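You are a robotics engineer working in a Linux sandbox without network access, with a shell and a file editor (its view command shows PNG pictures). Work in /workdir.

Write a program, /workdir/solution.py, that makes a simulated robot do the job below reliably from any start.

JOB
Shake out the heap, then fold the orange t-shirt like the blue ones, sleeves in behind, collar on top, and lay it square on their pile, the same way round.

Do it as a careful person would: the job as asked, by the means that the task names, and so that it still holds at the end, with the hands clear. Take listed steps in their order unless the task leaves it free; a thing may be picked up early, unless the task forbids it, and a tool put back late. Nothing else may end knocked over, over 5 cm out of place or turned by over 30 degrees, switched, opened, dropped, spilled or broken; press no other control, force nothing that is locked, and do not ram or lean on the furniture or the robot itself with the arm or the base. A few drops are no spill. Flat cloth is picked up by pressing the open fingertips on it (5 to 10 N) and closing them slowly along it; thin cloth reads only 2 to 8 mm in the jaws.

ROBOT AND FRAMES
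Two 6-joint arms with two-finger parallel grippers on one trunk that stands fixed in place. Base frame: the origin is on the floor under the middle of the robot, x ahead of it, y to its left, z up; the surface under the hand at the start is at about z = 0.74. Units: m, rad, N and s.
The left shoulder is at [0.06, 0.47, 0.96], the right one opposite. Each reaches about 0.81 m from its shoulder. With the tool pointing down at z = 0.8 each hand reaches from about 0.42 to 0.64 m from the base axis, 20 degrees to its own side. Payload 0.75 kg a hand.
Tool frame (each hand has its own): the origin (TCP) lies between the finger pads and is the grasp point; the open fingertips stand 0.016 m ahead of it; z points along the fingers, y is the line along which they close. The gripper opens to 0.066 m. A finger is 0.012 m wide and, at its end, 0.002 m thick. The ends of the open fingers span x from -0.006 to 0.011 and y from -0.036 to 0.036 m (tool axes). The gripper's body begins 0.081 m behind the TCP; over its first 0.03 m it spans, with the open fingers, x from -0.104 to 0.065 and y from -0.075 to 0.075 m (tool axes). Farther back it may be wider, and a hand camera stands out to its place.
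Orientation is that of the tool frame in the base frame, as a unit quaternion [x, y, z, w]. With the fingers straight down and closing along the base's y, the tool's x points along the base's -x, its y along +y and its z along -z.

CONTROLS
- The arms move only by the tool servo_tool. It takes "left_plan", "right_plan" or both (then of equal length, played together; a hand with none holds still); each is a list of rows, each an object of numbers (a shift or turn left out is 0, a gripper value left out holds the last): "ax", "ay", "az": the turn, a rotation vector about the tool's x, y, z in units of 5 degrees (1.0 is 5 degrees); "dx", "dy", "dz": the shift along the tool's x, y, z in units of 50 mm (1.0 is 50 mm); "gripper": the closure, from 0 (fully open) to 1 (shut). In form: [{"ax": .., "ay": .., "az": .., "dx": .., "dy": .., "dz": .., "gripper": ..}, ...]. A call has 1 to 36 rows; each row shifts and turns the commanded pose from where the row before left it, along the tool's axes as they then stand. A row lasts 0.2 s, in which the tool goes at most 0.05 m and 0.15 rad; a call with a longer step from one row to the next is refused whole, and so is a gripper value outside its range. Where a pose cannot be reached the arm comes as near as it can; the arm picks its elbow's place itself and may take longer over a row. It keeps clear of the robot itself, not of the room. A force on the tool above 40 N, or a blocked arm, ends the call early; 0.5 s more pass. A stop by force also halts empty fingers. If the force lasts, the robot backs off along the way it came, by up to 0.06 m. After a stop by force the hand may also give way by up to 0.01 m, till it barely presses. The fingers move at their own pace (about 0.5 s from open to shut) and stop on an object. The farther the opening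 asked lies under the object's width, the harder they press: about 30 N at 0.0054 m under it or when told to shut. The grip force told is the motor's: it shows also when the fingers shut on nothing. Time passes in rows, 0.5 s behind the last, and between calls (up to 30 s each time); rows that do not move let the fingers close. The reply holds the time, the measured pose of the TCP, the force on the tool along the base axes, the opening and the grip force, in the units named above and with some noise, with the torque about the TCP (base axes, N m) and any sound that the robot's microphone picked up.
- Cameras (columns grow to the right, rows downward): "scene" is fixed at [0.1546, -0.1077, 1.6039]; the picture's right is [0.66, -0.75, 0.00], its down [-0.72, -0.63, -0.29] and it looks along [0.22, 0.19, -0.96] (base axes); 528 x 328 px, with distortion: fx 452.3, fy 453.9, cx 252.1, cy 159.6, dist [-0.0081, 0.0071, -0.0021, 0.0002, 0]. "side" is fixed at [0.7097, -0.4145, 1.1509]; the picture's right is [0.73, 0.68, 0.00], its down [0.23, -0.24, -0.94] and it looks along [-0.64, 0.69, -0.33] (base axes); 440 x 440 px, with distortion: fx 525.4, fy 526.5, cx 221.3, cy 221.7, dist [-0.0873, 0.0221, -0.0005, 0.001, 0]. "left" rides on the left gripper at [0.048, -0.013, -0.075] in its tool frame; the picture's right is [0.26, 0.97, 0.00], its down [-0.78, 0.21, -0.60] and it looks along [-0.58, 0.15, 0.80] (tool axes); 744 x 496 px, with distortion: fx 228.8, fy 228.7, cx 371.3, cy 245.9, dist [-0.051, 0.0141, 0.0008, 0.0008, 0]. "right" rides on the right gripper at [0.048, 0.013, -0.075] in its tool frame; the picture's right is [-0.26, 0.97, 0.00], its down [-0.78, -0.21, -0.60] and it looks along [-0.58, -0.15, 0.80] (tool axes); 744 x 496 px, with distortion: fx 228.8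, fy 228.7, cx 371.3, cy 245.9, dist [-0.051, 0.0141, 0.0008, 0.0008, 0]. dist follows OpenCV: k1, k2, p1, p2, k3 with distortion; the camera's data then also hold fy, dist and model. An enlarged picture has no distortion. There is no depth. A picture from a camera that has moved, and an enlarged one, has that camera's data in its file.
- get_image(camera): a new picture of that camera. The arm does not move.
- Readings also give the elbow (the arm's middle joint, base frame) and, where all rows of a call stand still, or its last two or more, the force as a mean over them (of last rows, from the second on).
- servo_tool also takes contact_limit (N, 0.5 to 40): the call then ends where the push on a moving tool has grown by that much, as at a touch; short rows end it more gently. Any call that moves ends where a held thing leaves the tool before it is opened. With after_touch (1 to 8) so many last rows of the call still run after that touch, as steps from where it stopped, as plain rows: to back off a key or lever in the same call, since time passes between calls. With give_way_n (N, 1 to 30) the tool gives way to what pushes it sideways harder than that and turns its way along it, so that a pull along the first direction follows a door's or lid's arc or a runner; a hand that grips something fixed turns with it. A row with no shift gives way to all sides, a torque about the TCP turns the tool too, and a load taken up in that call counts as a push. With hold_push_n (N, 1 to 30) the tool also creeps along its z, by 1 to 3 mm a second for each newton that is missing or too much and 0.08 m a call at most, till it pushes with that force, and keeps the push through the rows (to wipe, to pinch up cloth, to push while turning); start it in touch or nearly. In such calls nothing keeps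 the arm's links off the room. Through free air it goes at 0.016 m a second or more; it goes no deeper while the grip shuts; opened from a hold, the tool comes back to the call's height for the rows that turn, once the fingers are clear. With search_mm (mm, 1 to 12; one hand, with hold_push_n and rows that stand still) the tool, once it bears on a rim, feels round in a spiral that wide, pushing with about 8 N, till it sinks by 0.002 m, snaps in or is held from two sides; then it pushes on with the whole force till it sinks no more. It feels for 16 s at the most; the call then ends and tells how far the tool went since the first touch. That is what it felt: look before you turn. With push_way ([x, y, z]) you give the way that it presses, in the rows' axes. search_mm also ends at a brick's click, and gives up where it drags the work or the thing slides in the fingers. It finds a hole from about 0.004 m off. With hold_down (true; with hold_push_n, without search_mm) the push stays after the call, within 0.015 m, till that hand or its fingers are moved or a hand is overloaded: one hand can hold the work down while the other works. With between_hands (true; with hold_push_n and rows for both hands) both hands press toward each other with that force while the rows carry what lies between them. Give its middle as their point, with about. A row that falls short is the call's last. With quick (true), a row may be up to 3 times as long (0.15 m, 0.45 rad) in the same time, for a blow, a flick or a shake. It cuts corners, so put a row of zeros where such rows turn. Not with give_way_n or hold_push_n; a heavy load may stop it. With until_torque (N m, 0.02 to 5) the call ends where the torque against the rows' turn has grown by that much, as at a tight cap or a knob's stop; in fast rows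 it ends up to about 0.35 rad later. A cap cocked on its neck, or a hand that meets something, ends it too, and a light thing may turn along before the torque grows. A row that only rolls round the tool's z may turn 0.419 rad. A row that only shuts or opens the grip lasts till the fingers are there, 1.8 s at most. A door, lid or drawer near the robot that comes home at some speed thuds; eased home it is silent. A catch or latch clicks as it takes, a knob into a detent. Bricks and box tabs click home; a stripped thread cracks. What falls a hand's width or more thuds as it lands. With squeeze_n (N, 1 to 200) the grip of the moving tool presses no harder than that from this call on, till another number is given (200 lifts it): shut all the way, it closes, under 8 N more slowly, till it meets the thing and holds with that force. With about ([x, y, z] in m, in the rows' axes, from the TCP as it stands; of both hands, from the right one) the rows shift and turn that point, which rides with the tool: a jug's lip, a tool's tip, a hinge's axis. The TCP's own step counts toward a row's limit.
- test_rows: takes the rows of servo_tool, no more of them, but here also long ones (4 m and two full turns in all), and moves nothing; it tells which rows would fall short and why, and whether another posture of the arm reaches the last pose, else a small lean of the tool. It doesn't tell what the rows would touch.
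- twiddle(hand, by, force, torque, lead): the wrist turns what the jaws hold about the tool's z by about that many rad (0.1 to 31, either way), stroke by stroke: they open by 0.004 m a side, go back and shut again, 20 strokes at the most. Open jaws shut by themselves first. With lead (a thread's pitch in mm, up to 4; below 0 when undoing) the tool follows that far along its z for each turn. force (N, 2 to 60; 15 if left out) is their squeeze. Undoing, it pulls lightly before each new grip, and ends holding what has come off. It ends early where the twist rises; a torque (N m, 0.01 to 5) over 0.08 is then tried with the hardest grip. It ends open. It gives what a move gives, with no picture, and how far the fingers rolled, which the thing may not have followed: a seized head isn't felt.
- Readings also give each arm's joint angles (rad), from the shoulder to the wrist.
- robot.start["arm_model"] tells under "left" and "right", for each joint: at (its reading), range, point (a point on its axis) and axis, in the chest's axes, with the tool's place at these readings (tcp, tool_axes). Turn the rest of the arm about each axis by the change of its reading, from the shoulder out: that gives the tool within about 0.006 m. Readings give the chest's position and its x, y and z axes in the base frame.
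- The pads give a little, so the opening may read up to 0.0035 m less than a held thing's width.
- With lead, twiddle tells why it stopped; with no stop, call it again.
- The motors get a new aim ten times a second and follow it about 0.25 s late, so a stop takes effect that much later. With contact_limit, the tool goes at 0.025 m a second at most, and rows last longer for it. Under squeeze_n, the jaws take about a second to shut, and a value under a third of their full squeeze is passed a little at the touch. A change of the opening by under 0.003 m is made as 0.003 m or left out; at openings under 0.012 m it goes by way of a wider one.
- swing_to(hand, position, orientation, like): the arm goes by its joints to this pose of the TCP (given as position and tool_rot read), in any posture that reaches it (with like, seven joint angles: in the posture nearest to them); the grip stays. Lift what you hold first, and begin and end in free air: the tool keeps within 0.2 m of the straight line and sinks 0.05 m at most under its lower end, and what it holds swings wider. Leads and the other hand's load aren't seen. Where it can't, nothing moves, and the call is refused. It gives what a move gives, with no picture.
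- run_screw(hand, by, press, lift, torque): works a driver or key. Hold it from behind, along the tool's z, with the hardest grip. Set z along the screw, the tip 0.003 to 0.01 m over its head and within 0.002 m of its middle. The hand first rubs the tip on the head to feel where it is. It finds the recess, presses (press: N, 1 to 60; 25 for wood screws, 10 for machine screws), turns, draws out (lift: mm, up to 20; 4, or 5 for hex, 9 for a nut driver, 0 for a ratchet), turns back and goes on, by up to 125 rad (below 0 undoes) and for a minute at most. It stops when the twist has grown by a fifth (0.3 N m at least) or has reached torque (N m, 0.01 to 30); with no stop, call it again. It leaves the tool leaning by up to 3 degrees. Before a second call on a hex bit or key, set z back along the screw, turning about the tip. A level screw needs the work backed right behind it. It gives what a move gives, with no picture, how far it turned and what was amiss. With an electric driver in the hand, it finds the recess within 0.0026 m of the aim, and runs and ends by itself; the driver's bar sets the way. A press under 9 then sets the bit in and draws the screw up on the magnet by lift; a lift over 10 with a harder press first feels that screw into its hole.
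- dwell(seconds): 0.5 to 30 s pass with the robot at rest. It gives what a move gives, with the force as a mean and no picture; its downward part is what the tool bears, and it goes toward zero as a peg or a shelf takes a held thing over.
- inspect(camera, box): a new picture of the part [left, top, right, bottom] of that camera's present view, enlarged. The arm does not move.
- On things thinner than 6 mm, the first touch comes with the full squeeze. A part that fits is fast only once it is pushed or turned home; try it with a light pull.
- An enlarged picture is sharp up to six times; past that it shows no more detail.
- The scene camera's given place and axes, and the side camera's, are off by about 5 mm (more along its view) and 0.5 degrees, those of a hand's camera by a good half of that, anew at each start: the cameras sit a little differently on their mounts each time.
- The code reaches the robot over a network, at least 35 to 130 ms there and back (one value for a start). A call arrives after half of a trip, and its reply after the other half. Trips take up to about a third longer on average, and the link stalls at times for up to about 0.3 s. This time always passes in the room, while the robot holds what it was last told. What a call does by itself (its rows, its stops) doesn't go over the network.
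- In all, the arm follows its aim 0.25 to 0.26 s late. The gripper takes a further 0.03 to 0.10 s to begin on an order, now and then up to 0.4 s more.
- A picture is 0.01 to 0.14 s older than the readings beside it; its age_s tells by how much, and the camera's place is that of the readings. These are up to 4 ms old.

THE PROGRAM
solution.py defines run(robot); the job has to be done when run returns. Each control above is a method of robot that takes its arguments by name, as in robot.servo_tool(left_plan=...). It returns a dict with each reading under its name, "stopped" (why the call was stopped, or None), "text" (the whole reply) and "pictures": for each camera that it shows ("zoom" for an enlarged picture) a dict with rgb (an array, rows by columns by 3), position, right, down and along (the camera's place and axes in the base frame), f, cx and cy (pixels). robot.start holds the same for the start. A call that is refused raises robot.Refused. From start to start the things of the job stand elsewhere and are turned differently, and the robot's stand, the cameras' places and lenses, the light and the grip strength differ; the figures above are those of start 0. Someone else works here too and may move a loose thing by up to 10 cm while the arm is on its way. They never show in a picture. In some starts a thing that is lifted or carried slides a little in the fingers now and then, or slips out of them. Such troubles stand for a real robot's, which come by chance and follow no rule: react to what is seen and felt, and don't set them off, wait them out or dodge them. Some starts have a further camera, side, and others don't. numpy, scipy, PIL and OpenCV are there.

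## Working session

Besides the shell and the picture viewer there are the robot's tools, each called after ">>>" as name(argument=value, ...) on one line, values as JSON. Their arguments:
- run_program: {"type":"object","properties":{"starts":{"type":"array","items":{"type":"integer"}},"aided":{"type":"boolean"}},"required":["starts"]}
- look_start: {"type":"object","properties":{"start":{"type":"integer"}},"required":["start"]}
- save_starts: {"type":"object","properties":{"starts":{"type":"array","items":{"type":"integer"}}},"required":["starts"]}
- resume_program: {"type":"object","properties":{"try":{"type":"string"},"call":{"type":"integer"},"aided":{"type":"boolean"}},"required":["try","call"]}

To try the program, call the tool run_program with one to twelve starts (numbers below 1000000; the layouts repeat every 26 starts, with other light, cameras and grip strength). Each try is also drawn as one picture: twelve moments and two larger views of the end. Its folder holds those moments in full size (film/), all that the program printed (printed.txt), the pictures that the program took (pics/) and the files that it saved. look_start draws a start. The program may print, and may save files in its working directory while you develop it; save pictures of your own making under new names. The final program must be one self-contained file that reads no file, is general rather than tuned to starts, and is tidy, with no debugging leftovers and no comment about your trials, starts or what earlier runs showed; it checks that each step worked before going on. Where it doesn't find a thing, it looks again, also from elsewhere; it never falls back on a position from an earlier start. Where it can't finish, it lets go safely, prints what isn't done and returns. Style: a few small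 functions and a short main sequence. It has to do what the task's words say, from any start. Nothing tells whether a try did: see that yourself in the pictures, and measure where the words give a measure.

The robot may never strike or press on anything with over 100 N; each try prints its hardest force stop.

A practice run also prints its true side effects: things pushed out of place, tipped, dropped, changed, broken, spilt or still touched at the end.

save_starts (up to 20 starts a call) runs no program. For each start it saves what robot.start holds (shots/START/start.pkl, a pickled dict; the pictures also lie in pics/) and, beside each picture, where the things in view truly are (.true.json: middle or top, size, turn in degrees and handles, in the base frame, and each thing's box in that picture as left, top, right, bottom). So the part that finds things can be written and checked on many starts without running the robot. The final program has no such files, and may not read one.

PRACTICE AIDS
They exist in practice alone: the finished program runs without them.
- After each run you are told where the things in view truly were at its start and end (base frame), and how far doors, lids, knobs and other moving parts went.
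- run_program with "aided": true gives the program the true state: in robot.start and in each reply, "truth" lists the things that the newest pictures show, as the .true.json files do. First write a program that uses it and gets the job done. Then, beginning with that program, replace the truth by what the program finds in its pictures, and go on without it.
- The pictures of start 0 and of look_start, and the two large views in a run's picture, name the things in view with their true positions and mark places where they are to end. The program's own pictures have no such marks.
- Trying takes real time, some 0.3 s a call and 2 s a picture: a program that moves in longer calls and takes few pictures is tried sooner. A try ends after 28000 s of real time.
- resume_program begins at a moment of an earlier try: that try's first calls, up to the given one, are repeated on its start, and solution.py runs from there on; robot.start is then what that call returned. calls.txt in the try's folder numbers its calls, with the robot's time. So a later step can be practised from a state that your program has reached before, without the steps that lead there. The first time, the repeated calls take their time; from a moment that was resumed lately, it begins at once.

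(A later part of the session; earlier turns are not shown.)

```bash
cd /workdir; cat src/e_fold.py src/f_stack.py dev/p1.py dev/p2.py dev/hooks.py
```

```text
# ---------------------------------------------------------------- folding

STRIP = 0.174                # width after the sides are folded in; the last fold widens it a little
HOLD = 0.055                 # from the collar's top to where the hands take the strip


def turn_over(worker, ends, yaws):
    """Carry the held edge in an arc to these points, turning each hand by its yaw."""
    starts = {hand: worker.arms.tips(hand)[:2] for hand in HANDS}
    turns = {hand: worker.arms.aim[hand].turn for hand in HANDS}
    legs = []
    for share in np.linspace(0, 1, 9)[1:]:
        legs.append({})
        for hand in HANDS:
            way = ends[hand] - starts[hand]
            height = 0.45 * np.linalg.norm(way) * np.sin(np.pi * share) + 0.016 * share
            turn = leaning(-way, 0.3 * share) * yawing(yaws[hand] * share) * turns[hand]
            legs[-1][hand] = tips_at(starts[hand] + way * (1 - np.cos(np.pi * share)) / 2, height, turn)
    worker.move(*legs)
    worker.check(HANDS)


def fold_near_side(worker, shirt):
    """Turn the flank that the hands hold over onto the back."""
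    ends = {hand: shirt.point([held - STRIP, shirt.local(worker.arms.tips(hand)[:2])[1]])
            for hand, held in (("left", 0.178), ("right", 0.128))}
    turn_over(worker, ends, {"left": 0, "right": 0})
    worker.brush_off({hand: shirt.across for hand in HANDS})


def near_crease(chart, shirt):
    """The near side's outline as a line, across against along, and how far it strays from that line."""
    across, along = shirt.local(chart.outline).T
    chosen = (across < -0.04) & (along > 0.03) & (along < 0.36)
    if chosen.sum() < 30:
        raise Trouble("the shirt's near side is not in sight")
    line = np.poly1d(np.polyfit(along[chosen], across[chosen], 1))
    return line, np.abs(across - line(along))[chosen].max()


def skew(turn, way):
    """The yaw that would make the jaws close along this way."""
    return (heading(way) - heading(turn.apply(Y)) + np.pi / 2) % np.pi - np.pi / 2


def smooth_out(worker, shirt):
    """Press on the far shoulder and the hem and draw the hands apart, which pulls the wrinkles out."""
    shirt = Shirt.find(worker.survey(), SPREAD, range(88, 120, 4)); snap('near',shirt)
    spots = {"left": shirt.point([0.075, 0.355]), "right": shirt.point([0.095, 0.05])}
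    worker.sweep({hand: [spots[hand] + SIDE[hand] * way * shirt.along for way in (0, 0.012, 0.024)] for hand in HANDS}, np.zeros(3))
    worker.lift_off(HANDS)
    return shirt


def fold_far_side(worker, shirt):
    """Take the other sleeve and hem corner and turn them over onto the back."""
    chart = worker.survey()
    shirt = Shirt.find(chart, SPREAD, range(88, 120, 4)); snap('smooth',shirt); truth(shirt)
    crease, stray = near_crease(chart, shirt)
    expect(not chart.shows_print() and shirt.match(chart, SPREAD) > 0.7, "the shirt does not lie flat on its face", chart, shirt, shirt.match(chart, SPREAD))
    expect(stray < 0.018 and np.abs(crease([0.03, 0.36]) + STRIP / 2).max() < 0.025, "the near side is not folded straight", stray, crease([0.03, 0.36]))
    up = shirt.way(unit([2, 1]))
    grasps = {"left": grasp_at("left", chart.tip(up, shirt.point(HALF_OUTLINE[4])), up, 50),
              "right": grasp_at("right", chart.edge(shirt.point([0.152, 0.018]), shirt.across, 0.04), shirt.across, 50)}
    worker.pinch(grasps, inset=0.011)
    crease = near_crease(worker.glance(), shirt)[0]
    say('crease after pinch',crease([0.03, 0.36]).round(3))
    ends = {}
    for hand, width in (("left", STRIP + 0.006), ("right", STRIP)):
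        across, along = shirt.local(grasps[hand].spot - 0.011 * grasps[hand].out)
        ends[hand] = worker.arms.tips(hand)[:2] + 2 * (crease(along) + width - across) * shirt.across
    turn_over(worker, ends, {hand: 2 * skew(grasps[hand].turn, shirt.across) for hand in HANDS})
    worker.glance(); snap('held',shirt)
    worker.brush_off({hand: -shirt.across for hand in HANDS})
    return shirt


def find_strip(worker, shirt):
    """The chart and outline of the shirt with both sides folded in."""
    chart = worker.survey()
    strip = Box(GRID[chart.cloth], shirt.angle); snap('strip',strip); truth(strip); profile(chart,strip)
    expect(abs(strip.width - STRIP - 0.008) < 0.028 and abs(strip.length - LENGTH) < 0.03 and strip.fill > 0.83
           and not chart.shows_print(), "the sides are not folded in neatly", box(strip))
    return chart, strip


def turn_strip(worker, shirt):
    """Slide the strip round so that its collar points at the robot."""
    strip = find_strip(worker, shirt)[1]
    goal = Frame([max(0.45, worker.near_edge + 0.22), -0.05], np.pi)
    worker.slide(strip, goal, {"left": [0, 0.12], "right": [0, -0.12]})
    return goal


def fold_across(worker, shirt):
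    """Take the strip by both sides at its shoulders and turn the collar's half over onto the hem's."""
    chart, strip = find_strip(worker, shirt)
    grasps = {}
    for hand in HANDS:
        out = SIDE[hand] * strip.across
        spot = chart.edge(strip.point([SIDE[hand] * strip.width / 2, strip.length / 2 - HOLD]), out)
        grasps[hand] = Grasp(spot, out, scooping(-out))
    worker.scoop(grasps, depth=0.03)
    middle = sum(worker.arms.aim[hand].place[:2] for hand in HANDS) / 2

    def leg(ahead, height, roll, tilt=70, swing=0.0):
        return {hand: Aim(at(middle - ahead * strip.along + width / 2 * grasps[hand].out, height),
                          yawing(swing * SIDE[hand]) * scooping(-grasps[hand].out, tilt) * yawing(-SIDE[hand] * np.radians(roll)))
                for hand in HANDS}
    back = BEAM + 0.09 - middle[0]
    width = worker.arms.gap()
    worker.move(leg(back / 2, 0.05, 10, 58), leg(back, 0.09, 40), step=0.03)
    width = worker.stretch(strip.width + 0.025, 0.014)
    say('width',width)
    worker.move(leg(back + 0.03, 0.11, 80), leg(back + 0.10, 0.115, 115), leg(back + 0.19, 0.11, 135), step=0.03)
    worker.check(HANDS)
    hem = worker.glance().edge(strip.point([0, 0.08 - strip.length / 2]), -strip.along, 0.12)
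    span = (middle - hem) @ strip.along + 0.055 - HOLD
    say('span',span,'hem',hem); snap('half',strip)
    worker.move(leg(span - 0.05, 0.09, 145, 66, 0.1), leg(span - 0.01, 0.055, 145, 60, 0.15), leg(span, 0.03, 145, 52, 0.15), step=0.03)
    worker.check(HANDS)
    worker.slip_out({hand: grasp.out for hand, grasp in grasps.items()})
    return Frame(strip.origin, strip.angle - np.pi)


# ---------------------------------------------------------------- stacking

PILE = 0.05                  # height of the pile


def look_down_on(worker, xy, lean, distance):
    """The right hand's view of a point, with its fingers leaned to the left by this angle; gives view and pose."""
    turn = leaning(Y, lean) * down(0)
    place = at(xy, 0.02) - turn.apply(distance * unit([-0.2, 0, 1]) + [0.033, 0.013, 0])
    worker.move({"right": Aim(place, turn, 0.0)}, step=0.09, quick=True)
    worker.move({"right": Aim()})
    return worker.view("right"), worker.arms.pose("right")


def find_pile(worker):
    """The outline of the folded shirts, with its length running toward their collars."""
    worker.retire()
    rough = Chart([look_down_on(worker, (0.45, -0.45), 0, 0.36)[0], worker.view("scene")], 0.03)
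    blue = biggest(rough.labels == BLUE)
    if blue.sum() * CELL ** 2 < 0.01:
        raise Trouble("the pile is not in sight")
    looks = [look_down_on(worker, GRID[blue].mean(0), lean, 0.33) for lean in (0.44, -0.44, 0)]
    views, board = true_views("right", *zip(*looks[::-1]))
    pile = Box(GRID[biggest(views[0].read(GRID, 0.03) == BLUE)], 0)
    pile.look = GRID[blue].mean(0), views[0]
    top(views[0],pile,0.04); say('BOARD',board.origin.round(3),np.degrees(board.angle).round(1))
    return pile


def find_packet(worker, shirt):
    """The chart and outline of the folded shirt."""
    chart = worker.survey()
    packet = Box(GRID[chart.cloth], shirt.angle); snap('packet',packet); truth(packet)
    expect(abs(packet.width - 0.189) < 0.05 and abs(packet.length - 0.229) < 0.04 and packet.fill > 0.8
           and chart.shows_print(), "the shirt is not folded neatly", box(packet))
    return chart, packet


def draw_over(worker, packet, pile):
    """Draw the held shirt along the table, up over the pile's edge and onto the pile."""
    def leg(across, height, tilt=56):
        return {"right": Aim(at(pile.point([across, along]), height) - lag, scooping(-pile.across, tilt))}
    across, along = pile.local(worker.arms.aim["right"].place[:2])
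    edge, lag = -pile.width / 2, np.zeros(3)
    first = leg(across + 0.02, 0.05, 45)
    inset, along = packet.local(worker.arms.tips("right")[:2] + worker.offset)
    worker.move(first, leg(max(edge - 0.15, across + 0.03), 0.07, 38), leg(edge - 0.07, 0.07, 38), step=0.022)
    lag = worker.lag("right")
    end = inset + 0.013
    worker.move(leg(edge - 0.02, 0.11, 50), leg(edge + 0.02, 0.12), leg(edge + 0.06, 0.105), leg(edge + 0.09, 0.082),
                leg(end + 0.015, 0.072), leg(end + 0.005, 0.068), step=0.022)
    worker.check(["right"])
    worker.slip_out({"right": pile.across})


def stack(worker, shirt):
    """Line the folded shirt up with the pile, take it by the middle of its right edge and draw it over the pile."""
    chart, packet = find_packet(worker, shirt)
    pile = find_pile(worker)
    say('PILE',box(pile))
    goal = Frame(pile.point([min(-0.3, pile.local(np.array([0.45, -0.09]))[0]), 0]), pile.angle)
    worker.slide(packet, goal, {hand: [-SIDE[hand] * 0.065, 0] for hand in HANDS})
    chart, packet = find_packet(worker, goal)
    spot = chart.edge(packet.point([packet.width / 2, -0.008]), packet.across)
    shift = worker.scoop({"right": Grasp(spot, packet.across, scooping(-packet.across))}, depth=0.052)["right"]
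    worker.offset = -shift * packet.across
    say('grip',worker.arms.readings['right_opening'])
    draw_over(worker, packet, pile)
    return pile


def review(worker, pile):
    """Look at the pile from above."""
    target, before = pile.look
    view = look_down_on(worker, target, 0, 0.33)[0]
    view.axes = before.axes
    packet = Box(GRID[biggest(view.read(GRID, PILE + 0.005) == ORANGE)], pile.angle)
    say('END',box(packet),'off',pile.local(packet.origin).round(3))
    top(view,pile,PILE+0.005)
    look_down_on(worker, pile.origin, 0.9, 0.22)
    worker.retire()
    return packet
STEPS = (shake_out, lay_flat, smooth_out, fold_far_side, turn_strip, fold_across, stack, review)
def steps(w,index,shirt,limit):
    misses=0
    while index<len(STEPS) and w.arms.readings['time']<limit+25*index:
        say('STEP',STEPS[index].__name__,CALLS[0],'t=%.0f'%w.arms.readings['time'])
        try:
            shirt=STEPS[index](w,shirt); index+=1; misses=0
        except Trouble as e:
            say('TROUBLE',e); misses+=1
            if index==7: return
            try: w.release()
            except Trouble as e2: say('TROUBLE2',e2)
            if isinstance(e,Untidy) or misses==3: index=min(1,max(0,index-1)); misses=0
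def run(robot):
    w=begin(robot); w.near_edge=w.survey().near_edge(); say('edge',w.near_edge)
    steps(w,0,Frame([0.4,0],np.pi/2),130)


import time, sys
LOG=open('log.txt','w'); T0=time.time(); COUNT=[0]
def say(*a): print(*a,file=LOG,flush=True)
def _caller():
    f=sys._getframe(2); n=[]
    while f and len(n)<2:
        if f.f_code.co_name not in('move','play','wrapped','<lambda>'): n.append(f.f_code.co_name)
        f=f.f_back
    return '<'.join(n)
_play=Arms.play
def wrapped(s,poses,quick):
    err=''
    try: _play(s,poses,quick)
    except Trouble as e: err='!! '+str(e); raise
    finally:
        r=s.readings; CALLS[0]+=1
        say(f"{CALLS[0]} [{_caller()}] t={r['time']:.1f}",*[f"{h[0]}:{np.round(r[h+'_position'],3).tolist()} e={np.round((s.pose(h).place-poses[-1][h].place)*1000).astype(int).tolist()} o={r[h+'_opening']*1000:.1f} F={r[h+'_ft_force']}" for h in poses[0]],err)
Arms.play=wrapped; CALLS=[0]; TRUTH={}
def _view(s,camera):
    r=s.robot.get_image(camera=camera); CALLS[0]+=1
    for t in r.get('truth') or []: TRUTH[t['name']]=t
    return View(r['pictures'][camera])
Worker.view=_view
_survey=Worker.survey
def _sv(s,*a,**k):
    c=_survey(s,*a,**k); note(c); say('  survey: area %.3f print %s blind %d cam'%(c.area(),c.shows_print(),c.blind_side()),{h:np.round(np.degrees(v),1).tolist() for h,v in s.camera_turn.items()},'real %.0f'%(time.time()-T0)); return c
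Worker.survey=_sv
def note(c,shirt=None,marks=()):
    cv2.imwrite('chart_%03d.png'%CALLS[0],draw_chart(c,shirt,marks))
_es=Worker.edge_shift
def _e(s,h,g):
    v=_es(s,h,g); say('  edge shift',h,round(v*1000),'spot',np.round(g.spot,3),'lean',round(np.degrees(np.arccos(min(1,-g.turn.apply(Z)[2])))),'off',round(np.degrees(np.arccos(min(1,abs(g.turn.apply(Y)[:2]@g.out)))))); return v
Worker.edge_shift=_e
np.set_printoptions(suppress=True,linewidth=200)
def begin(robot):
    if 'time' not in robot.start: robot.start.update(robot.servo_tool(left_plan=[{}]))
    return Worker(robot)
_gl=Worker.glance
def _g(s):
    c=_gl(s); note(c); return c
Worker.glance=_g
def box(b): return np.round([*b.origin,np.degrees(b.angle),b.width,b.length,b.fill],3).tolist()
def profile(chart, shirt):
    for side in (1,-1):
        try: say('  profile',side,[round(1000*abs(shirt.local(chart.edge(shirt.point([side*0.1,v]),side*shirt.across,0.2))[0])) for v in np.arange(0.02,0.40,0.04)])
        except Trouble: say('  profile fails')
def expect(fact,complaint,*more):
    if more and isinstance(more[0],Chart): note(more[0],more[1]); more=more[2:]
    say('  ok:' if fact else '  NO:',complaint,*[np.round(m,3) for m in more])
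    if not fact: raise Untidy(complaint)
_vi=View.__init__
def _vinit(s,p): _vi(s,p); s.rgb=p['rgb']
View.__init__=_vinit
def top(view,frame,height,name='top'):
    g=np.stack(np.meshgrid(np.arange(-.17,.17,.00075),np.arange(.17,-.17,-.00075)),-1); v=copy.copy(view); out=[]
    for c in (2,1,0):
        v.labels=np.ascontiguousarray(view.rgb[...,c]); out.append(v.read(frame.point(g),height))
    im=cv2.GaussianBlur(np.dstack(out),(0,0),0.9); P=lambda a,b:(int((a+.17)/.00075),int((.17-b)/.00075))
    cv2.rectangle(im,P(-.0945,.1145),P(.0945,-.1145),(0,255,255),1)
    for d in (-.025,.025): cv2.rectangle(im,P(-.0945-d,.1145+d),P(.0945+d,-.1145-d),(255,255,255),1)
    cv2.imwrite('%s_%03d.png'%(name,CALLS[0]),im)
_ci=Chart.__init__; LAST=[None]
def _cinit(s,views,*a): _ci(s,views,*a); LAST[0]=list(views)
Chart.__init__=_cinit
def snap(tag,frame):
    mid=frame.point([0,0.21]) if isinstance(frame,Shirt) else frame.origin; f=Frame(mid,frame.angle)
    R=0.16 if tag=='packet' else 0.27; k=2*R/360
    g=f.point(np.stack(np.meshgrid(np.arange(360)*k-R,R-np.arange(360)*k),-1)); im=np.zeros((360,360,3),'u1')
    for view in LAST[0]:
        v=copy.copy(view); out=[]
        for c in (2,1,0):
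            v.labels=np.maximum(1,cv2.resize(view.rgb[...,c],None,fx=3,fy=3,interpolation=cv2.INTER_CUBIC)); v.lens=view.lens*3+[[0,0,1],[0,0,1],[0,0,0]]; out.append(v.read(g,0.004))
        hole=im.max(-1)==0; im[hole]=np.dstack(out)[hole]
    P=lambda p:(int((p[0]+R)/k),int((R-p[1])/k))
    if isinstance(frame,Shirt):
        for p in Shirt.POINTS[::2]: cv2.circle(im,P(p-[0,0.21]),0,(255,255,0),-1)
        for x in(-.087,.087): cv2.line(im,P((x,-.27)),P((x,-.23)),(0,255,255)); cv2.line(im,P((x,.27)),P((x,.22)),(0,255,255))
    elif tag=='packet': cv2.rectangle(im,P((-.0945,.1145)),P((.0945,-.1145)),(0,255,255),1)
    else: cv2.rectangle(im,P((-.09,.2125)),P((.09,-.2125)),(0,255,255),1)
    cv2.imwrite('snap_%03d_%s.png'%(CALLS[0],tag),im)
def truth(frame):
    t=TRUTH.get('orange t-shirt')
    if t: say('  truth neck',frame.local(np.array(t['neck'][:2])).round(3),'own',[frame.local(np.array(p[:2])).round(3).tolist() for p in t['own_corners']],'top',t['top_z'])
def profile(chart, box):
    for side in (-1,1):
        try: say('  profile',side,[round(1000*abs(box.local(chart.edge(box.point([side*0.08,v]),side*box.across,0.08))[0])) for v in np.arange(-0.18,0.19,0.045)])
        except Trouble: say('  profile fails')
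```

```bash
cd /workdir; cat brief snaps z zoom e mk charts show; ls runs | tail -30; ls runs/052_start42 runs/052_start42/film; cat old/e_fold_pinch.py | sed -n '/def fold_across/,$p'
```

```text
#!/bin/bash
date; for d in $(ls -d /workdir/runs/$1_*); do echo "== $d"; grep -v '^[0-9]* \[[^!]*$' $d/log.txt | sed -E 's/ F=\[[^]]*\]//g' | cut -c1-${2:-150}; done
#!/usr/bin/env python3
# snaps RUN tags(comma; tag or tag:index) [size] [starts] : one column per start, one row per tag
import sys,glob,cv2,numpy as np
run=sys.argv[1]; tags=sys.argv[2].split(','); S=int(sys.argv[3]) if len(sys.argv)>3 else 300
ds=sorted(glob.glob(f'/workdir/runs/{run}_*'),key=lambda d:int(d.split('start')[-1]))
if len(sys.argv)>4: ds=[d for d in ds if d.split('start')[-1] in sys.argv[4].split(',')]
per=max(1,min(len(ds),2000//S)); rows=[]
for k in range(0,len(ds),per):
  for tag in tags:
    name,_,i=tag.partition(':'); row=[]
    for d in ds[k:k+per]:
        fs=sorted(glob.glob(d+('/top_*.png' if name=='top' else f'/snap_*_{name}.png')))
        try: f=fs[int(i or -1)]; im=cv2.resize(cv2.imread(f),(S,S),interpolation=cv2.INTER_AREA); cv2.putText(im,d.split('start')[-1]+' '+f.split('/')[-1][4:-4],(2,12),0,.42,(0,255,255))
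        except IndexError: im=np.zeros((S,S,3),'u1')
        row.append(im)
    rows.append(np.hstack(row+[row[0]*0]*(per-len(row))))
cv2.imwrite('/workdir/t.png',np.vstack(rows))
#!/bin/bash
# z N [cols] [size]: log and zoomed last N pictures of the newest run
cd /workdir; ./show 1; ./zoom ${3:-450} ${2:-4} $(ls $(ls -d runs/* | tail -1)/pics/*.png | tail -$1)
#!/usr/bin/env python3
# zoom files... : crop round the orange cloth, enlarge
import sys,cv2,numpy as np
S=int(sys.argv[1]); cols=int(sys.argv[2]); ims=[]
for f in sys.argv[3:]:
    im=cv2.imread(f); b,g,r=[im[...,i].astype(int)+4 for i in range(3)]
    m=((r>1.38*g)&(g>1.25*b)&(r>70)).astype('u1'); m=cv2.morphologyEx(m,cv2.MORPH_CLOSE,np.ones((9,9)))
    n,l,st,_=cv2.connectedComponentsWithStats(m)
    if n<2: x,y,w,h=0,0,im.shape[1],im.shape[0]
    else: x,y,w,h=st[1+st[1:,4].argmax(),:4]
    s=max(w,h)*0.62+6; c=(x+w/2,y+h/2); k=S/2/s
    o=cv2.warpAffine(im,np.array([[k,0,S/2-k*c[0]],[0,k,S/2-k*c[1]]]),(S,S),flags=cv2.INTER_CUBIC)
    cv2.putText(o,f.split('start')[-1].split('/')[0]+' '+f.split('/')[-1][:-4],(2,14),0,.5,(0,255,255)); ims.append(o)
while len(ims)%cols: ims.append(np.zeros_like(ims[0]))
cv2.imwrite('/workdir/t.png',np.vstack([np.hstack(ims[i:i+cols]) for i in range(0,len(ims),cols)]))
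#!/bin/bash
cd /workdir; date; D=$(ls -d runs/* | tail -1); echo $D; grep -E 'shut|carry|END|TROUBLE|BOARD' $D/log.txt | sed -E 's/ F=\[[^]]*\]//g' | cut -c1-150; python3 dev/sheet.py 3 450 $(ls $D/top*.png) $(ls $D/pics/*.png | tail -1)
#!/bin/bash
cd /workdir; cat src/[a-y]_*.py dev/draw.py dev/hooks.py "$@" > solution.py; python3 -m py_compile solution.py; date
#!/usr/bin/env python3
# charts RUN [maxcols] [H] : one row of charts per start
import sys,glob,cv2,numpy as np,os
run=sys.argv[1]; n=int(sys.argv[2]) if len(sys.argv)>2 else 8; H=int(sys.argv[3]) if len(sys.argv)>3 else 190; rows=[]
for d in sorted(glob.glob(f'/workdir/runs/{run}_*'),key=lambda d:int(d.split('start')[-1])):
    ims=[]
    for f in sorted(glob.glob(d+'/chart_*.png'))[-n:]:
        im=cv2.imread(f); im=cv2.resize(im,(int(im.shape[1]*H/im.shape[0]),H),interpolation=cv2.INTER_AREA); cv2.putText(im,d.split('start')[-1]+' '+f[-7:-4],(2,12),0,.45,(0,255,255)); ims.append(im)
    if ims: rows.append(np.hstack(ims))
W=max(r.shape[1] for r in rows)
cv2.imwrite('/workdir/t.png',np.vstack([np.pad(r,((0,0),(0,W-r.shape[1]),(0,0))) for r in rows]))
#!/bin/bash
# show N : log and last N pictures of the newest run
cd /workdir; date; D=$(ls -d runs/* | tail -1); echo $D $(tail -1 $D/calls.txt); grep -v "'name'" $D/log.txt | sed -E 's/ F=\[[^]]*\]//g; s/ real=[0-9]+//' | cut -c1-200
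python3 dev/sheet.py ${2:-3} ${3:-400} $(ls $D/pics/*.png | tail -$1)
045_start0
046_start0
047_start0
048_start0
049_start27
049_start28
049_start29
049_start30
049_start31
049_start32
049_start33
049_start34
049_start35
049_start36
049_start37
049_start38
050_start38
051_start38
052_start39
052_start40
052_start41
052_start42
052_start44
052_start45
052_start46
052_start47
052_start48
052_start49
052_start50
052_start51
runs/052_start42:
calls.txt
chart_002.png
chart_003.png
chart_013.png
chart_026.png
chart_045.png
chart_060.png
chart_065.png
chart_071.png
chart_078.png
chart_080.png
chart_084.png
chart_093.png
chart_117.png
chart_122.png
chart_142.png
film
film.png
log.txt
pics
printed.txt
snap_060_spread.png
snap_065_near.png
snap_071_smooth.png
snap_080_held.png
snap_084_strip.png
snap_093_strip.png
snap_117_half.png
snap_122_packet.png
snap_142_packet.png
solution.py
top_135.png
top_163.png

runs/052_start42/film:
00_0s.png
01_15s.png
02_31s.png
03_53s.png
04_78s.png
05_91s.png
06_105s.png
07_115s.png
08_137s.png
09_168s.png
10_181s.png
11_214s.png
def fold_across(worker, chart, strip, length):
    """Take the strip by its shoulders and turn the collar's half over onto the hem's."""
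    grasps = {}
    for hand in HANDS:
        out = strip.way(unit([SIDE[hand], 1]))
        corner = strip.point([SIDE[hand] * strip.width / 2, strip.length / 2 - 0.025])
        grasps[hand] = grasp_at(hand, chart.tip(out, corner), out, 40)
    worker.pinch(grasps, inset=0.013)
    held = {hand: strip.local(worker.arms.tips(hand)[:2]) for hand in HANDS}
    top = (held["left"][1] + held["right"][1]) / 2

    def leg(along, height, share):
        return {hand: tips_at(strip.point([held[hand][0] + 0.004 * SIDE[hand], along]), height,
                              yawing(share * skew(grasps[hand].turn, strip.along)) * grasps[hand].turn) for hand in HANDS}
    worker.move(leg(top + 0.02, 0.07, 0.3), leg(top + 0.07, 0.20, 1), leg(top + 0.02, 0.21, 1), step=0.03)
    worker.check(HANDS)
    chart = worker.glance()
    hem = strip.local(chart.edge(strip.point([0, -0.05]), -strip.along, 0.2))[1]
    say('hem',hem,'top',top)
    end = hem + LENGTH - 2 * length + 0.05
    crease = end + length - 0.05
    worker.move(leg(crease, 0.19, 1), leg(crease - 0.08, 0.16, 1.1), leg(end + 0.04, 0.10, 1.3), leg(end + 0.005, 0.05, 1.5),
                leg(end, 0.025, 1.5), step=0.03)
    worker.check(HANDS)
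    worker.brush_off({hand: -strip.along for hand in HANDS})
```

View /workdir/start0/pics/000_scene.png

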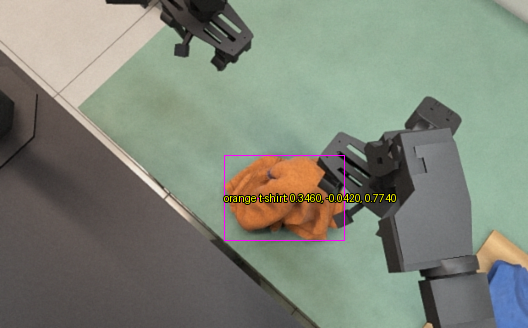

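View /workdir/runs/052_start42/film.png

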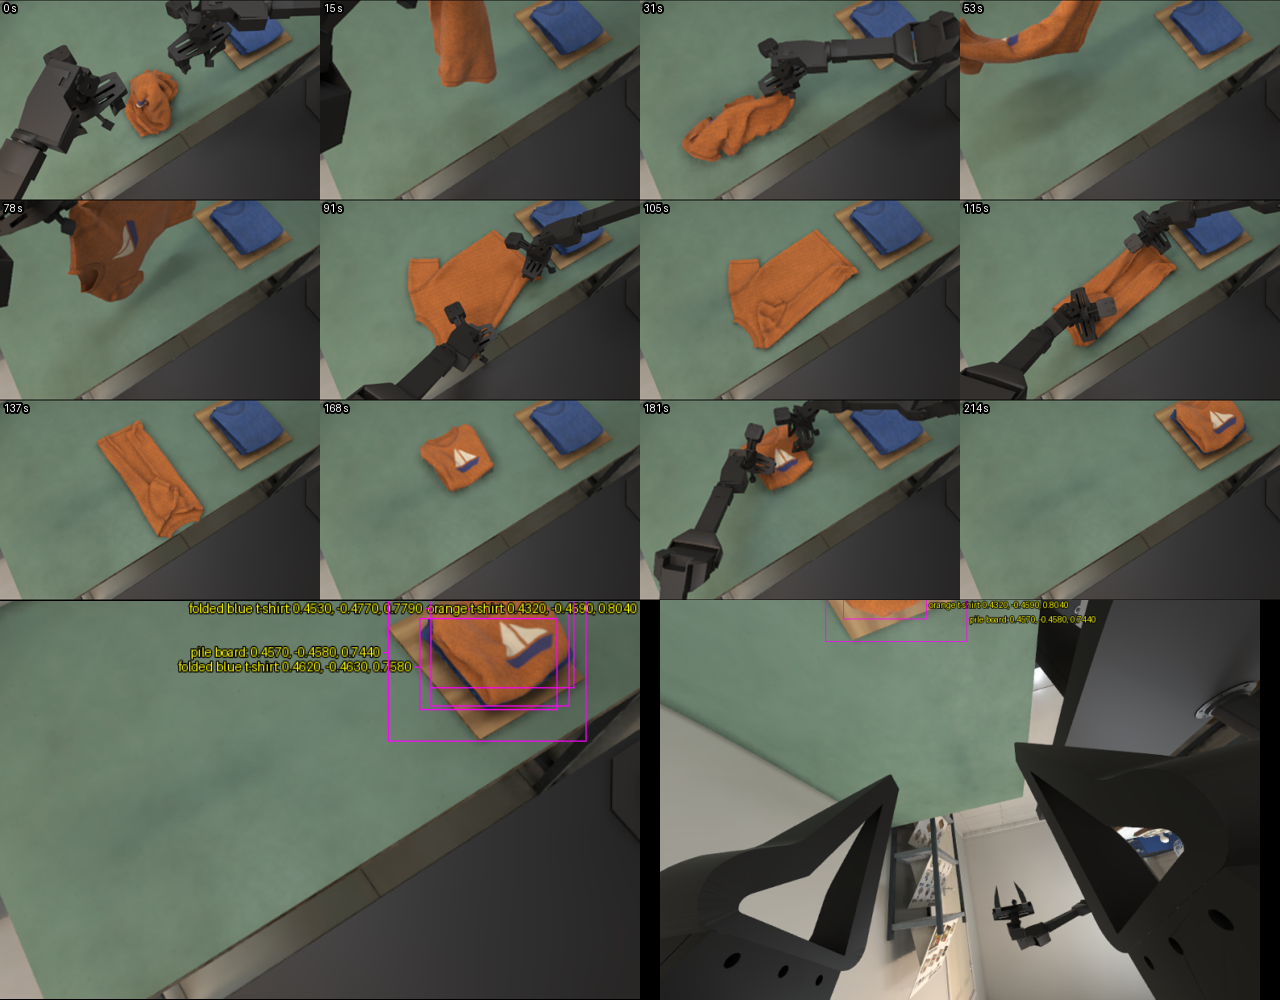

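```bash
cd /workdir; ./snaps 052 strip,half,packet:0,packet:1,top 330 42,45,47; sed -E 's/ F=\[[^]]*\]//g' runs/052_start42/log.txt | sed -n '/STEP turn_strip/,$p' | cut -c1-190
```

```text
STEP turn_strip 82 t=123
83 [retire<survey] t=124.6 l:[0.439, 0.359, 1.148] e=[-1, -1, -2] o=65.7 r:[0.438, -0.359, 1.145] e=[-2, 1, -5] o=66.1 
  survey: area 0.075 print False blind 0 cam {'left': [-1.0, -3.3, 1.2], 'right': [0.0, 0.0, 0.0]} real 910
  truth neck [0.001 0.207] own [[0.045, -0.215], [-0.042, -0.181], [0.047, 0.119], [-0.037, 0.093]] top 0.774
  profile -1 [87, 87, 93, 89, 87, 85, 86, 85, 83]
  profile 1 [92, 88, 87, 84, 86, 85, 89, 88, 92]
  ok: the sides are not folded in neatly [  0.422  -0.05  101.611   0.187   0.446   0.901]
85 [sweep<slide] t=126.6 l:[0.403, 0.065, 0.875] e=[-1, -4, 0] o=65.7 r:[0.439, -0.164, 0.876] e=[-1, 0, 2] o=66.1 
86 [sweep<slide] t=128.4 l:[0.407, 0.064, 0.764] e=[3, -5, 13] o=65.7 r:[0.442, -0.162, 0.762] e=[3, 2, 12] o=66.1 
87 [sweep<slide] t=132.7 l:[0.361, -0.043, 0.759] e=[6, 1, 8] o=65.7 r:[0.592, -0.052, 0.761] e=[1, 4, 10] o=66.1 
88 [slide<turn_strip] t=133.4 l:[0.361, -0.048, 0.759] e=[9, 1, 8] o=65.7 r:[0.592, -0.051, 0.761] e=[0, 6, 10] o=65.7 
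89 [lift_off<slide] t=134.5 l:[0.358, -0.046, 0.813] e=[-3, 2, -16] o=65.7 r:[0.587, -0.055, 0.81] e=[-5, -4, -21] o=66.1 
STEP fold_across 89 t=134
90 [retire<survey] t=136.6 l:[0.438, 0.361, 1.147] e=[-2, 1, -3] o=65.7 r:[0.442, -0.36, 1.14] e=[2, 0, -10] o=66.1 
  survey: area 0.076 print False blind -1 cam {'left': [-1.1, -2.9, 1.3], 'right': [0.9, -0.6, -0.3]} real 986
  truth neck [0.002 0.213] own [[0.052, -0.209], [-0.031, -0.179], [0.053, 0.126], [-0.042, 0.108]] top 0.768
  profile -1 [86, 89, 91, 89, 90, 90, 88, 92, 91]
  profile 1 [91, 90, 85, 82, 82, 81, 84, 86, 88]
  ok: the sides are not folded in neatly [  0.475  -0.059 179.605   0.187   0.452   0.896]
94 [scoop<fold_across] t=138.9 l:[0.303, 0.055, 0.895] e=[-2, -2, 7] o=65.7 r:[0.307, -0.175, 0.895] e=[3, 2, 7] o=66.1 
95 [scoop<fold_across] t=140.1 l:[0.306, 0.055, 0.816] e=[1, -2, 3] o=65.7 r:[0.306, -0.176, 0.818] e=[3, 1, 5] o=66.1 
  edge shift left -15 spot [0.305 0.028] lean 56 off 56
  edge shift right 0 spot [ 0.303 -0.148] lean 56 off 56
98 [scoop<fold_across] t=141.9 l:[0.306, 0.043, 0.781] e=[2, -1, 10] o=64.6 r:[0.301, -0.178, 0.778] e=[1, 0, 8] o=65.0 
99 [touch<scoop] t=142.7 r:[0.301, -0.179, 0.778] e=[1, -1, 12] o=64.2 
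100 [scoop<fold_across] t=143.4 l:[0.306, 0.043, 0.781] e=[2, -1, 2] o=65.0 r:[0.301, -0.178, 0.778] e=[1, 0, 4] o=65.4 
101 [skim<scoop] t=144.2 l:[0.304, 0.028, 0.783] e=[0, -1, 3] o=65.7 r:[0.299, -0.163, 0.78] e=[-1, 0, 6] o=66.1 
102 [skim<scoop] t=145.0 l:[0.304, 0.013, 0.783] e=[0, 0, 3] o=65.7 r:[0.299, -0.148, 0.78] e=[-1, -1, 5] o=66.1 
103 [skim<scoop] t=145.7 l:[0.304, -0.001, 0.783] e=[0, 0, 3] o=65.7 r:[0.3, -0.133, 0.78] e=[0, 0, 5] o=66.1 
104 [skim<scoop] t=146.5 l:[0.304, -0.016, 0.782] e=[0, 0, 3] o=65.7 r:[0.3, -0.118, 0.78] e=[-1, 0, 5] o=66.1 
105 [skim<scoop] t=147.2 l:[0.305, -0.021, 0.782] e=[2, 1, 2] o=65.7 r:[0.301, -0.113, 0.78] e=[1, 0, 5] o=66.1 
108 [shut<scoop] t=149.2 l:[0.304, -0.008, 0.77] e=[0, -6, 7] o=4.2 r:[0.303, -0.126, 0.765] e=[2, 6, 7] o=4.2 
109 [fold_across<steps] t=151.2 l:[0.269, -0.009, 0.823] e=[3, -1, -7] o=4.2 r:[0.265, -0.123, 0.829] e=[1, 2, -1] o=4.2 
110 [stretch<fold_across] t=152.0 l:[0.265, -0.005, 0.823] e=[-1, -4, -7] o=4.2 r:[0.264, -0.128, 0.829] e=[-1, 4, -1] o=4.2 
111 [stretch<fold_across] t=152.7 l:[0.265, 0.002, 0.824] e=[0, -3, -6] o=4.2 r:[0.264, -0.136, 0.83] e=[0, 4, 0] o=4.2 
112 [stretch<fold_across] t=153.5 l:[0.265, 0.009, 0.825] e=[-1, -4, -5] o=4.2 r:[0.264, -0.142, 0.83] e=[-1, 5, 0] o=4.2 
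113 [stretch<fold_across] t=154.5 l:[0.263, 0.014, 0.826] e=[-2, -6, -4] o=4.2 r:[0.264, -0.148, 0.83] e=[-1, 5, 1] o=4.2 
114 [stretch<fold_across] t=155.2 l:[0.264, 0.021, 0.826] e=[-2, -6, -3] o=3.8 r:[0.264, -0.155, 0.83] e=[0, 5, 0] o=4.2 
115 [stretch<fold_across] t=156.0 l:[0.262, 0.026, 0.829] e=[-4, -7, -1] o=3.8 r:[0.262, -0.161, 0.831] e=[-2, 6, 1] o=4.2 
width 0.18771536964244565
116 [fold_across<steps] t=159.6 l:[0.452, 0.021, 0.853] e=[-4, -5, 3] o=3.8 r:[0.45, -0.157, 0.851] e=[-5, 5, 1] o=3.8 
span 0.3188100180518258 hem [ 0.62093999 -0.0596875 ]
118 [fold_across<steps] t=162.2 l:[0.616, 0.016, 0.77] e=[-5, -9, 0] o=3.8 r:[0.616, -0.157, 0.771] e=[-4, 6, 1] o=3.8 
119 [slip_out<fold_across] t=164.1 l:[0.613, 0.068, 0.761] e=[-3, -2, -16] o=26.2 r:[0.609, -0.205, 0.766] e=[-5, 5, -13] o=26.6 
120 [rise<slip_out] t=165.0 l:[0.615, 0.065, 0.844] e=[-1, -5, -13] o=26.2 r:[0.609, -0.206, 0.846] e=[-4, 5, -13] o=26.6 
STEP stack 120 t=165
121 [retire<survey] t=168.2 l:[0.443, 0.357, 1.141] e=[3, -3, -9] o=66.1 r:[0.44, -0.359, 1.14] e=[0, 1, -10] o=65.7 
  survey: area 0.044 print True blind 0 cam {'left': [-1.1, -2.9, 1.3], 'right': [0.9, -0.6, -0.3]} real 1177
  truth neck [-0.001  0.099] own [[-0.06, 0.062], [0.03, 0.032], [0.042, -0.029], [-0.046, -0.039]] top 0.785
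  ok: the shirt is not folded neatly [ 0.562 -0.065  0.     0.223  0.237  0.838]
123 [look_down_on<find_pile] t=169.8 r:[0.414, -0.462, 1.109] e=[2, 1, -4] o=65.7 
124 [look_down_on<find_pile] t=170.6 r:[0.414, -0.462, 1.108] e=[2, 1, -5] o=65.7 
127 [look_down_on<find_pile] t=171.8 r:[0.405, -0.621, 1.042] e=[-6, -2, -5] o=65.7 
128 [look_down_on<find_pile] t=172.6 r:[0.407, -0.62, 1.042] e=[-4, 0, -5] o=65.7 
130 [look_down_on<find_pile] t=174.1 r:[0.408, -0.342, 1.055] e=[-3, 2, -3] o=65.7 
131 [look_down_on<find_pile] t=174.8 r:[0.409, -0.344, 1.057] e=[-2, 1, -2] o=65.7 
133 [look_down_on<find_pile] t=176.1 r:[0.411, -0.489, 1.076] e=[1, -6, -8] o=65.7 
134 [look_down_on<find_pile] t=176.9 r:[0.411, -0.487, 1.076] e=[1, -4, -8] o=65.7 
BOARD [ 0.451 -0.459] -0.3
PILE [0.446, -0.463, 0.0, 0.187, 0.225, 0.904]
136 [sweep<slide] t=179.0 l:[0.552, 0.004, 0.872] e=[-5, -2, -2] o=66.1 r:[0.554, -0.138, 0.877] e=[-6, -2, 2] o=65.7 
137 [sweep<slide] t=180.7 l:[0.558, 0.002, 0.761] e=[1, -5, 11] o=65.7 r:[0.564, -0.132, 0.765] e=[4, 4, 15] o=65.7 
138 [sweep<slide] t=183.1 l:[0.455, -0.02, 0.76] e=[14, -2, 10] o=65.7 r:[0.459, -0.157, 0.765] e=[15, 4, 15] o=65.4 
139 [slide<stack] t=183.9 l:[0.443, -0.023, 0.76] e=[15, -2, 10] o=65.7 r:[0.449, -0.158, 0.765] e=[16, 3, 15] o=65.4 
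140 [lift_off<slide] t=184.8 l:[0.434, -0.022, 0.811] e=[-8, 2, -19] o=66.1 r:[0.444, -0.158, 0.824] e=[-5, 0, -11] o=65.7 
141 [retire<survey] t=186.8 l:[0.44, 0.361, 1.147] e=[0, 1, -3] o=66.1 r:[0.44, -0.36, 1.146] e=[0, 0, -4] o=65.7 
  survey: area 0.044 print True blind 0 cam {'left': [-1.1, -2.9, 1.3], 'right': [0.9, -0.6, -0.3]} real 1240
  truth neck [0.001 0.097] own [[-0.06, 0.067], [0.028, 0.033], [0.039, -0.029], [-0.049, -0.039]] top 0.784
  ok: the shirt is not folded neatly [ 0.442 -0.093  1.397  0.22   0.236  0.842]
143 [scoop<stack] t=188.3 r:[0.432, -0.222, 0.895] e=[-5, 2, 7] o=65.7 
144 [scoop<stack] t=189.5 r:[0.432, -0.222, 0.817] e=[-5, 2, 4] o=65.7 
  edge shift right -6 spot [ 0.436 -0.195] lean 56 off 56
146 [scoop<stack] t=191.0 r:[0.439, -0.219, 0.777] e=[-3, 1, 6] o=65.4 
147 [touch<scoop] t=191.7 r:[0.439, -0.219, 0.777] e=[-3, 0, 10] o=64.6 
148 [scoop<stack] t=192.5 r:[0.439, -0.219, 0.777] e=[-3, 1, 2] o=65.0 
149 [skim<scoop] t=193.3 r:[0.443, -0.215, 0.778] e=[2, -10, 3] o=65.7 
150 [skim<scoop] t=194.0 r:[0.438, -0.189, 0.778] e=[-3, 1, 3] o=65.7 
151 [skim<scoop] t=194.8 r:[0.438, -0.174, 0.779] e=[-3, 1, 4] o=65.7 
152 [skim<scoop] t=195.6 r:[0.438, -0.159, 0.78] e=[-2, 1, 5] o=65.7 
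153 [skim<scoop] t=196.3 r:[0.437, -0.145, 0.778] e=[-3, 0, 3] o=65.7 
154 [skim<scoop] t=197.1 r:[0.438, -0.133, 0.779] e=[-2, -1, 4] o=65.7 
156 [shut<scoop] t=199.0 r:[0.439, -0.145, 0.764] e=[-1, 7, 5] o=9.5 
grip 0.0095
157 [draw_over<stack] t=201.3 r:[0.44, -0.292, 0.806] e=[-3, 7, -4] o=9.1 
158 [draw_over<stack] t=204.9 r:[0.445, -0.528, 0.811] e=[0, 4, -1] o=9.1 
159 [slip_out<draw_over] t=206.7 r:[0.444, -0.572, 0.821] e=[-1, 8, -2] o=26.2 
160 [rise<slip_out] t=207.8 r:[0.443, -0.573, 0.889] e=[-2, 7, -14] o=26.2 
STEP review 160 t=208
161 [look_down_on<review] t=208.9 r:[0.412, -0.484, 1.075] e=[1, -1, -9] o=66.1 
162 [look_down_on<review] t=209.7 r:[0.411, -0.487, 1.076] e=[0, -4, -7] o=66.1 
END [0.442, -0.468, 0.0, 0.217, 0.232, 0.839] off [ 0.005 -0.004]
164 [look_down_on<review] t=211.1 r:[0.437, -0.635, 0.88] e=[0, 4, -4] o=66.1 
165 [look_down_on<review] t=211.8 r:[0.439, -0.636, 0.88] e=[2, 4, -4] o=66.1 
167 [retire<review] t=213.9 r:[0.442, -0.362, 1.142] e=[2, -3, -8] o=66.1 
```

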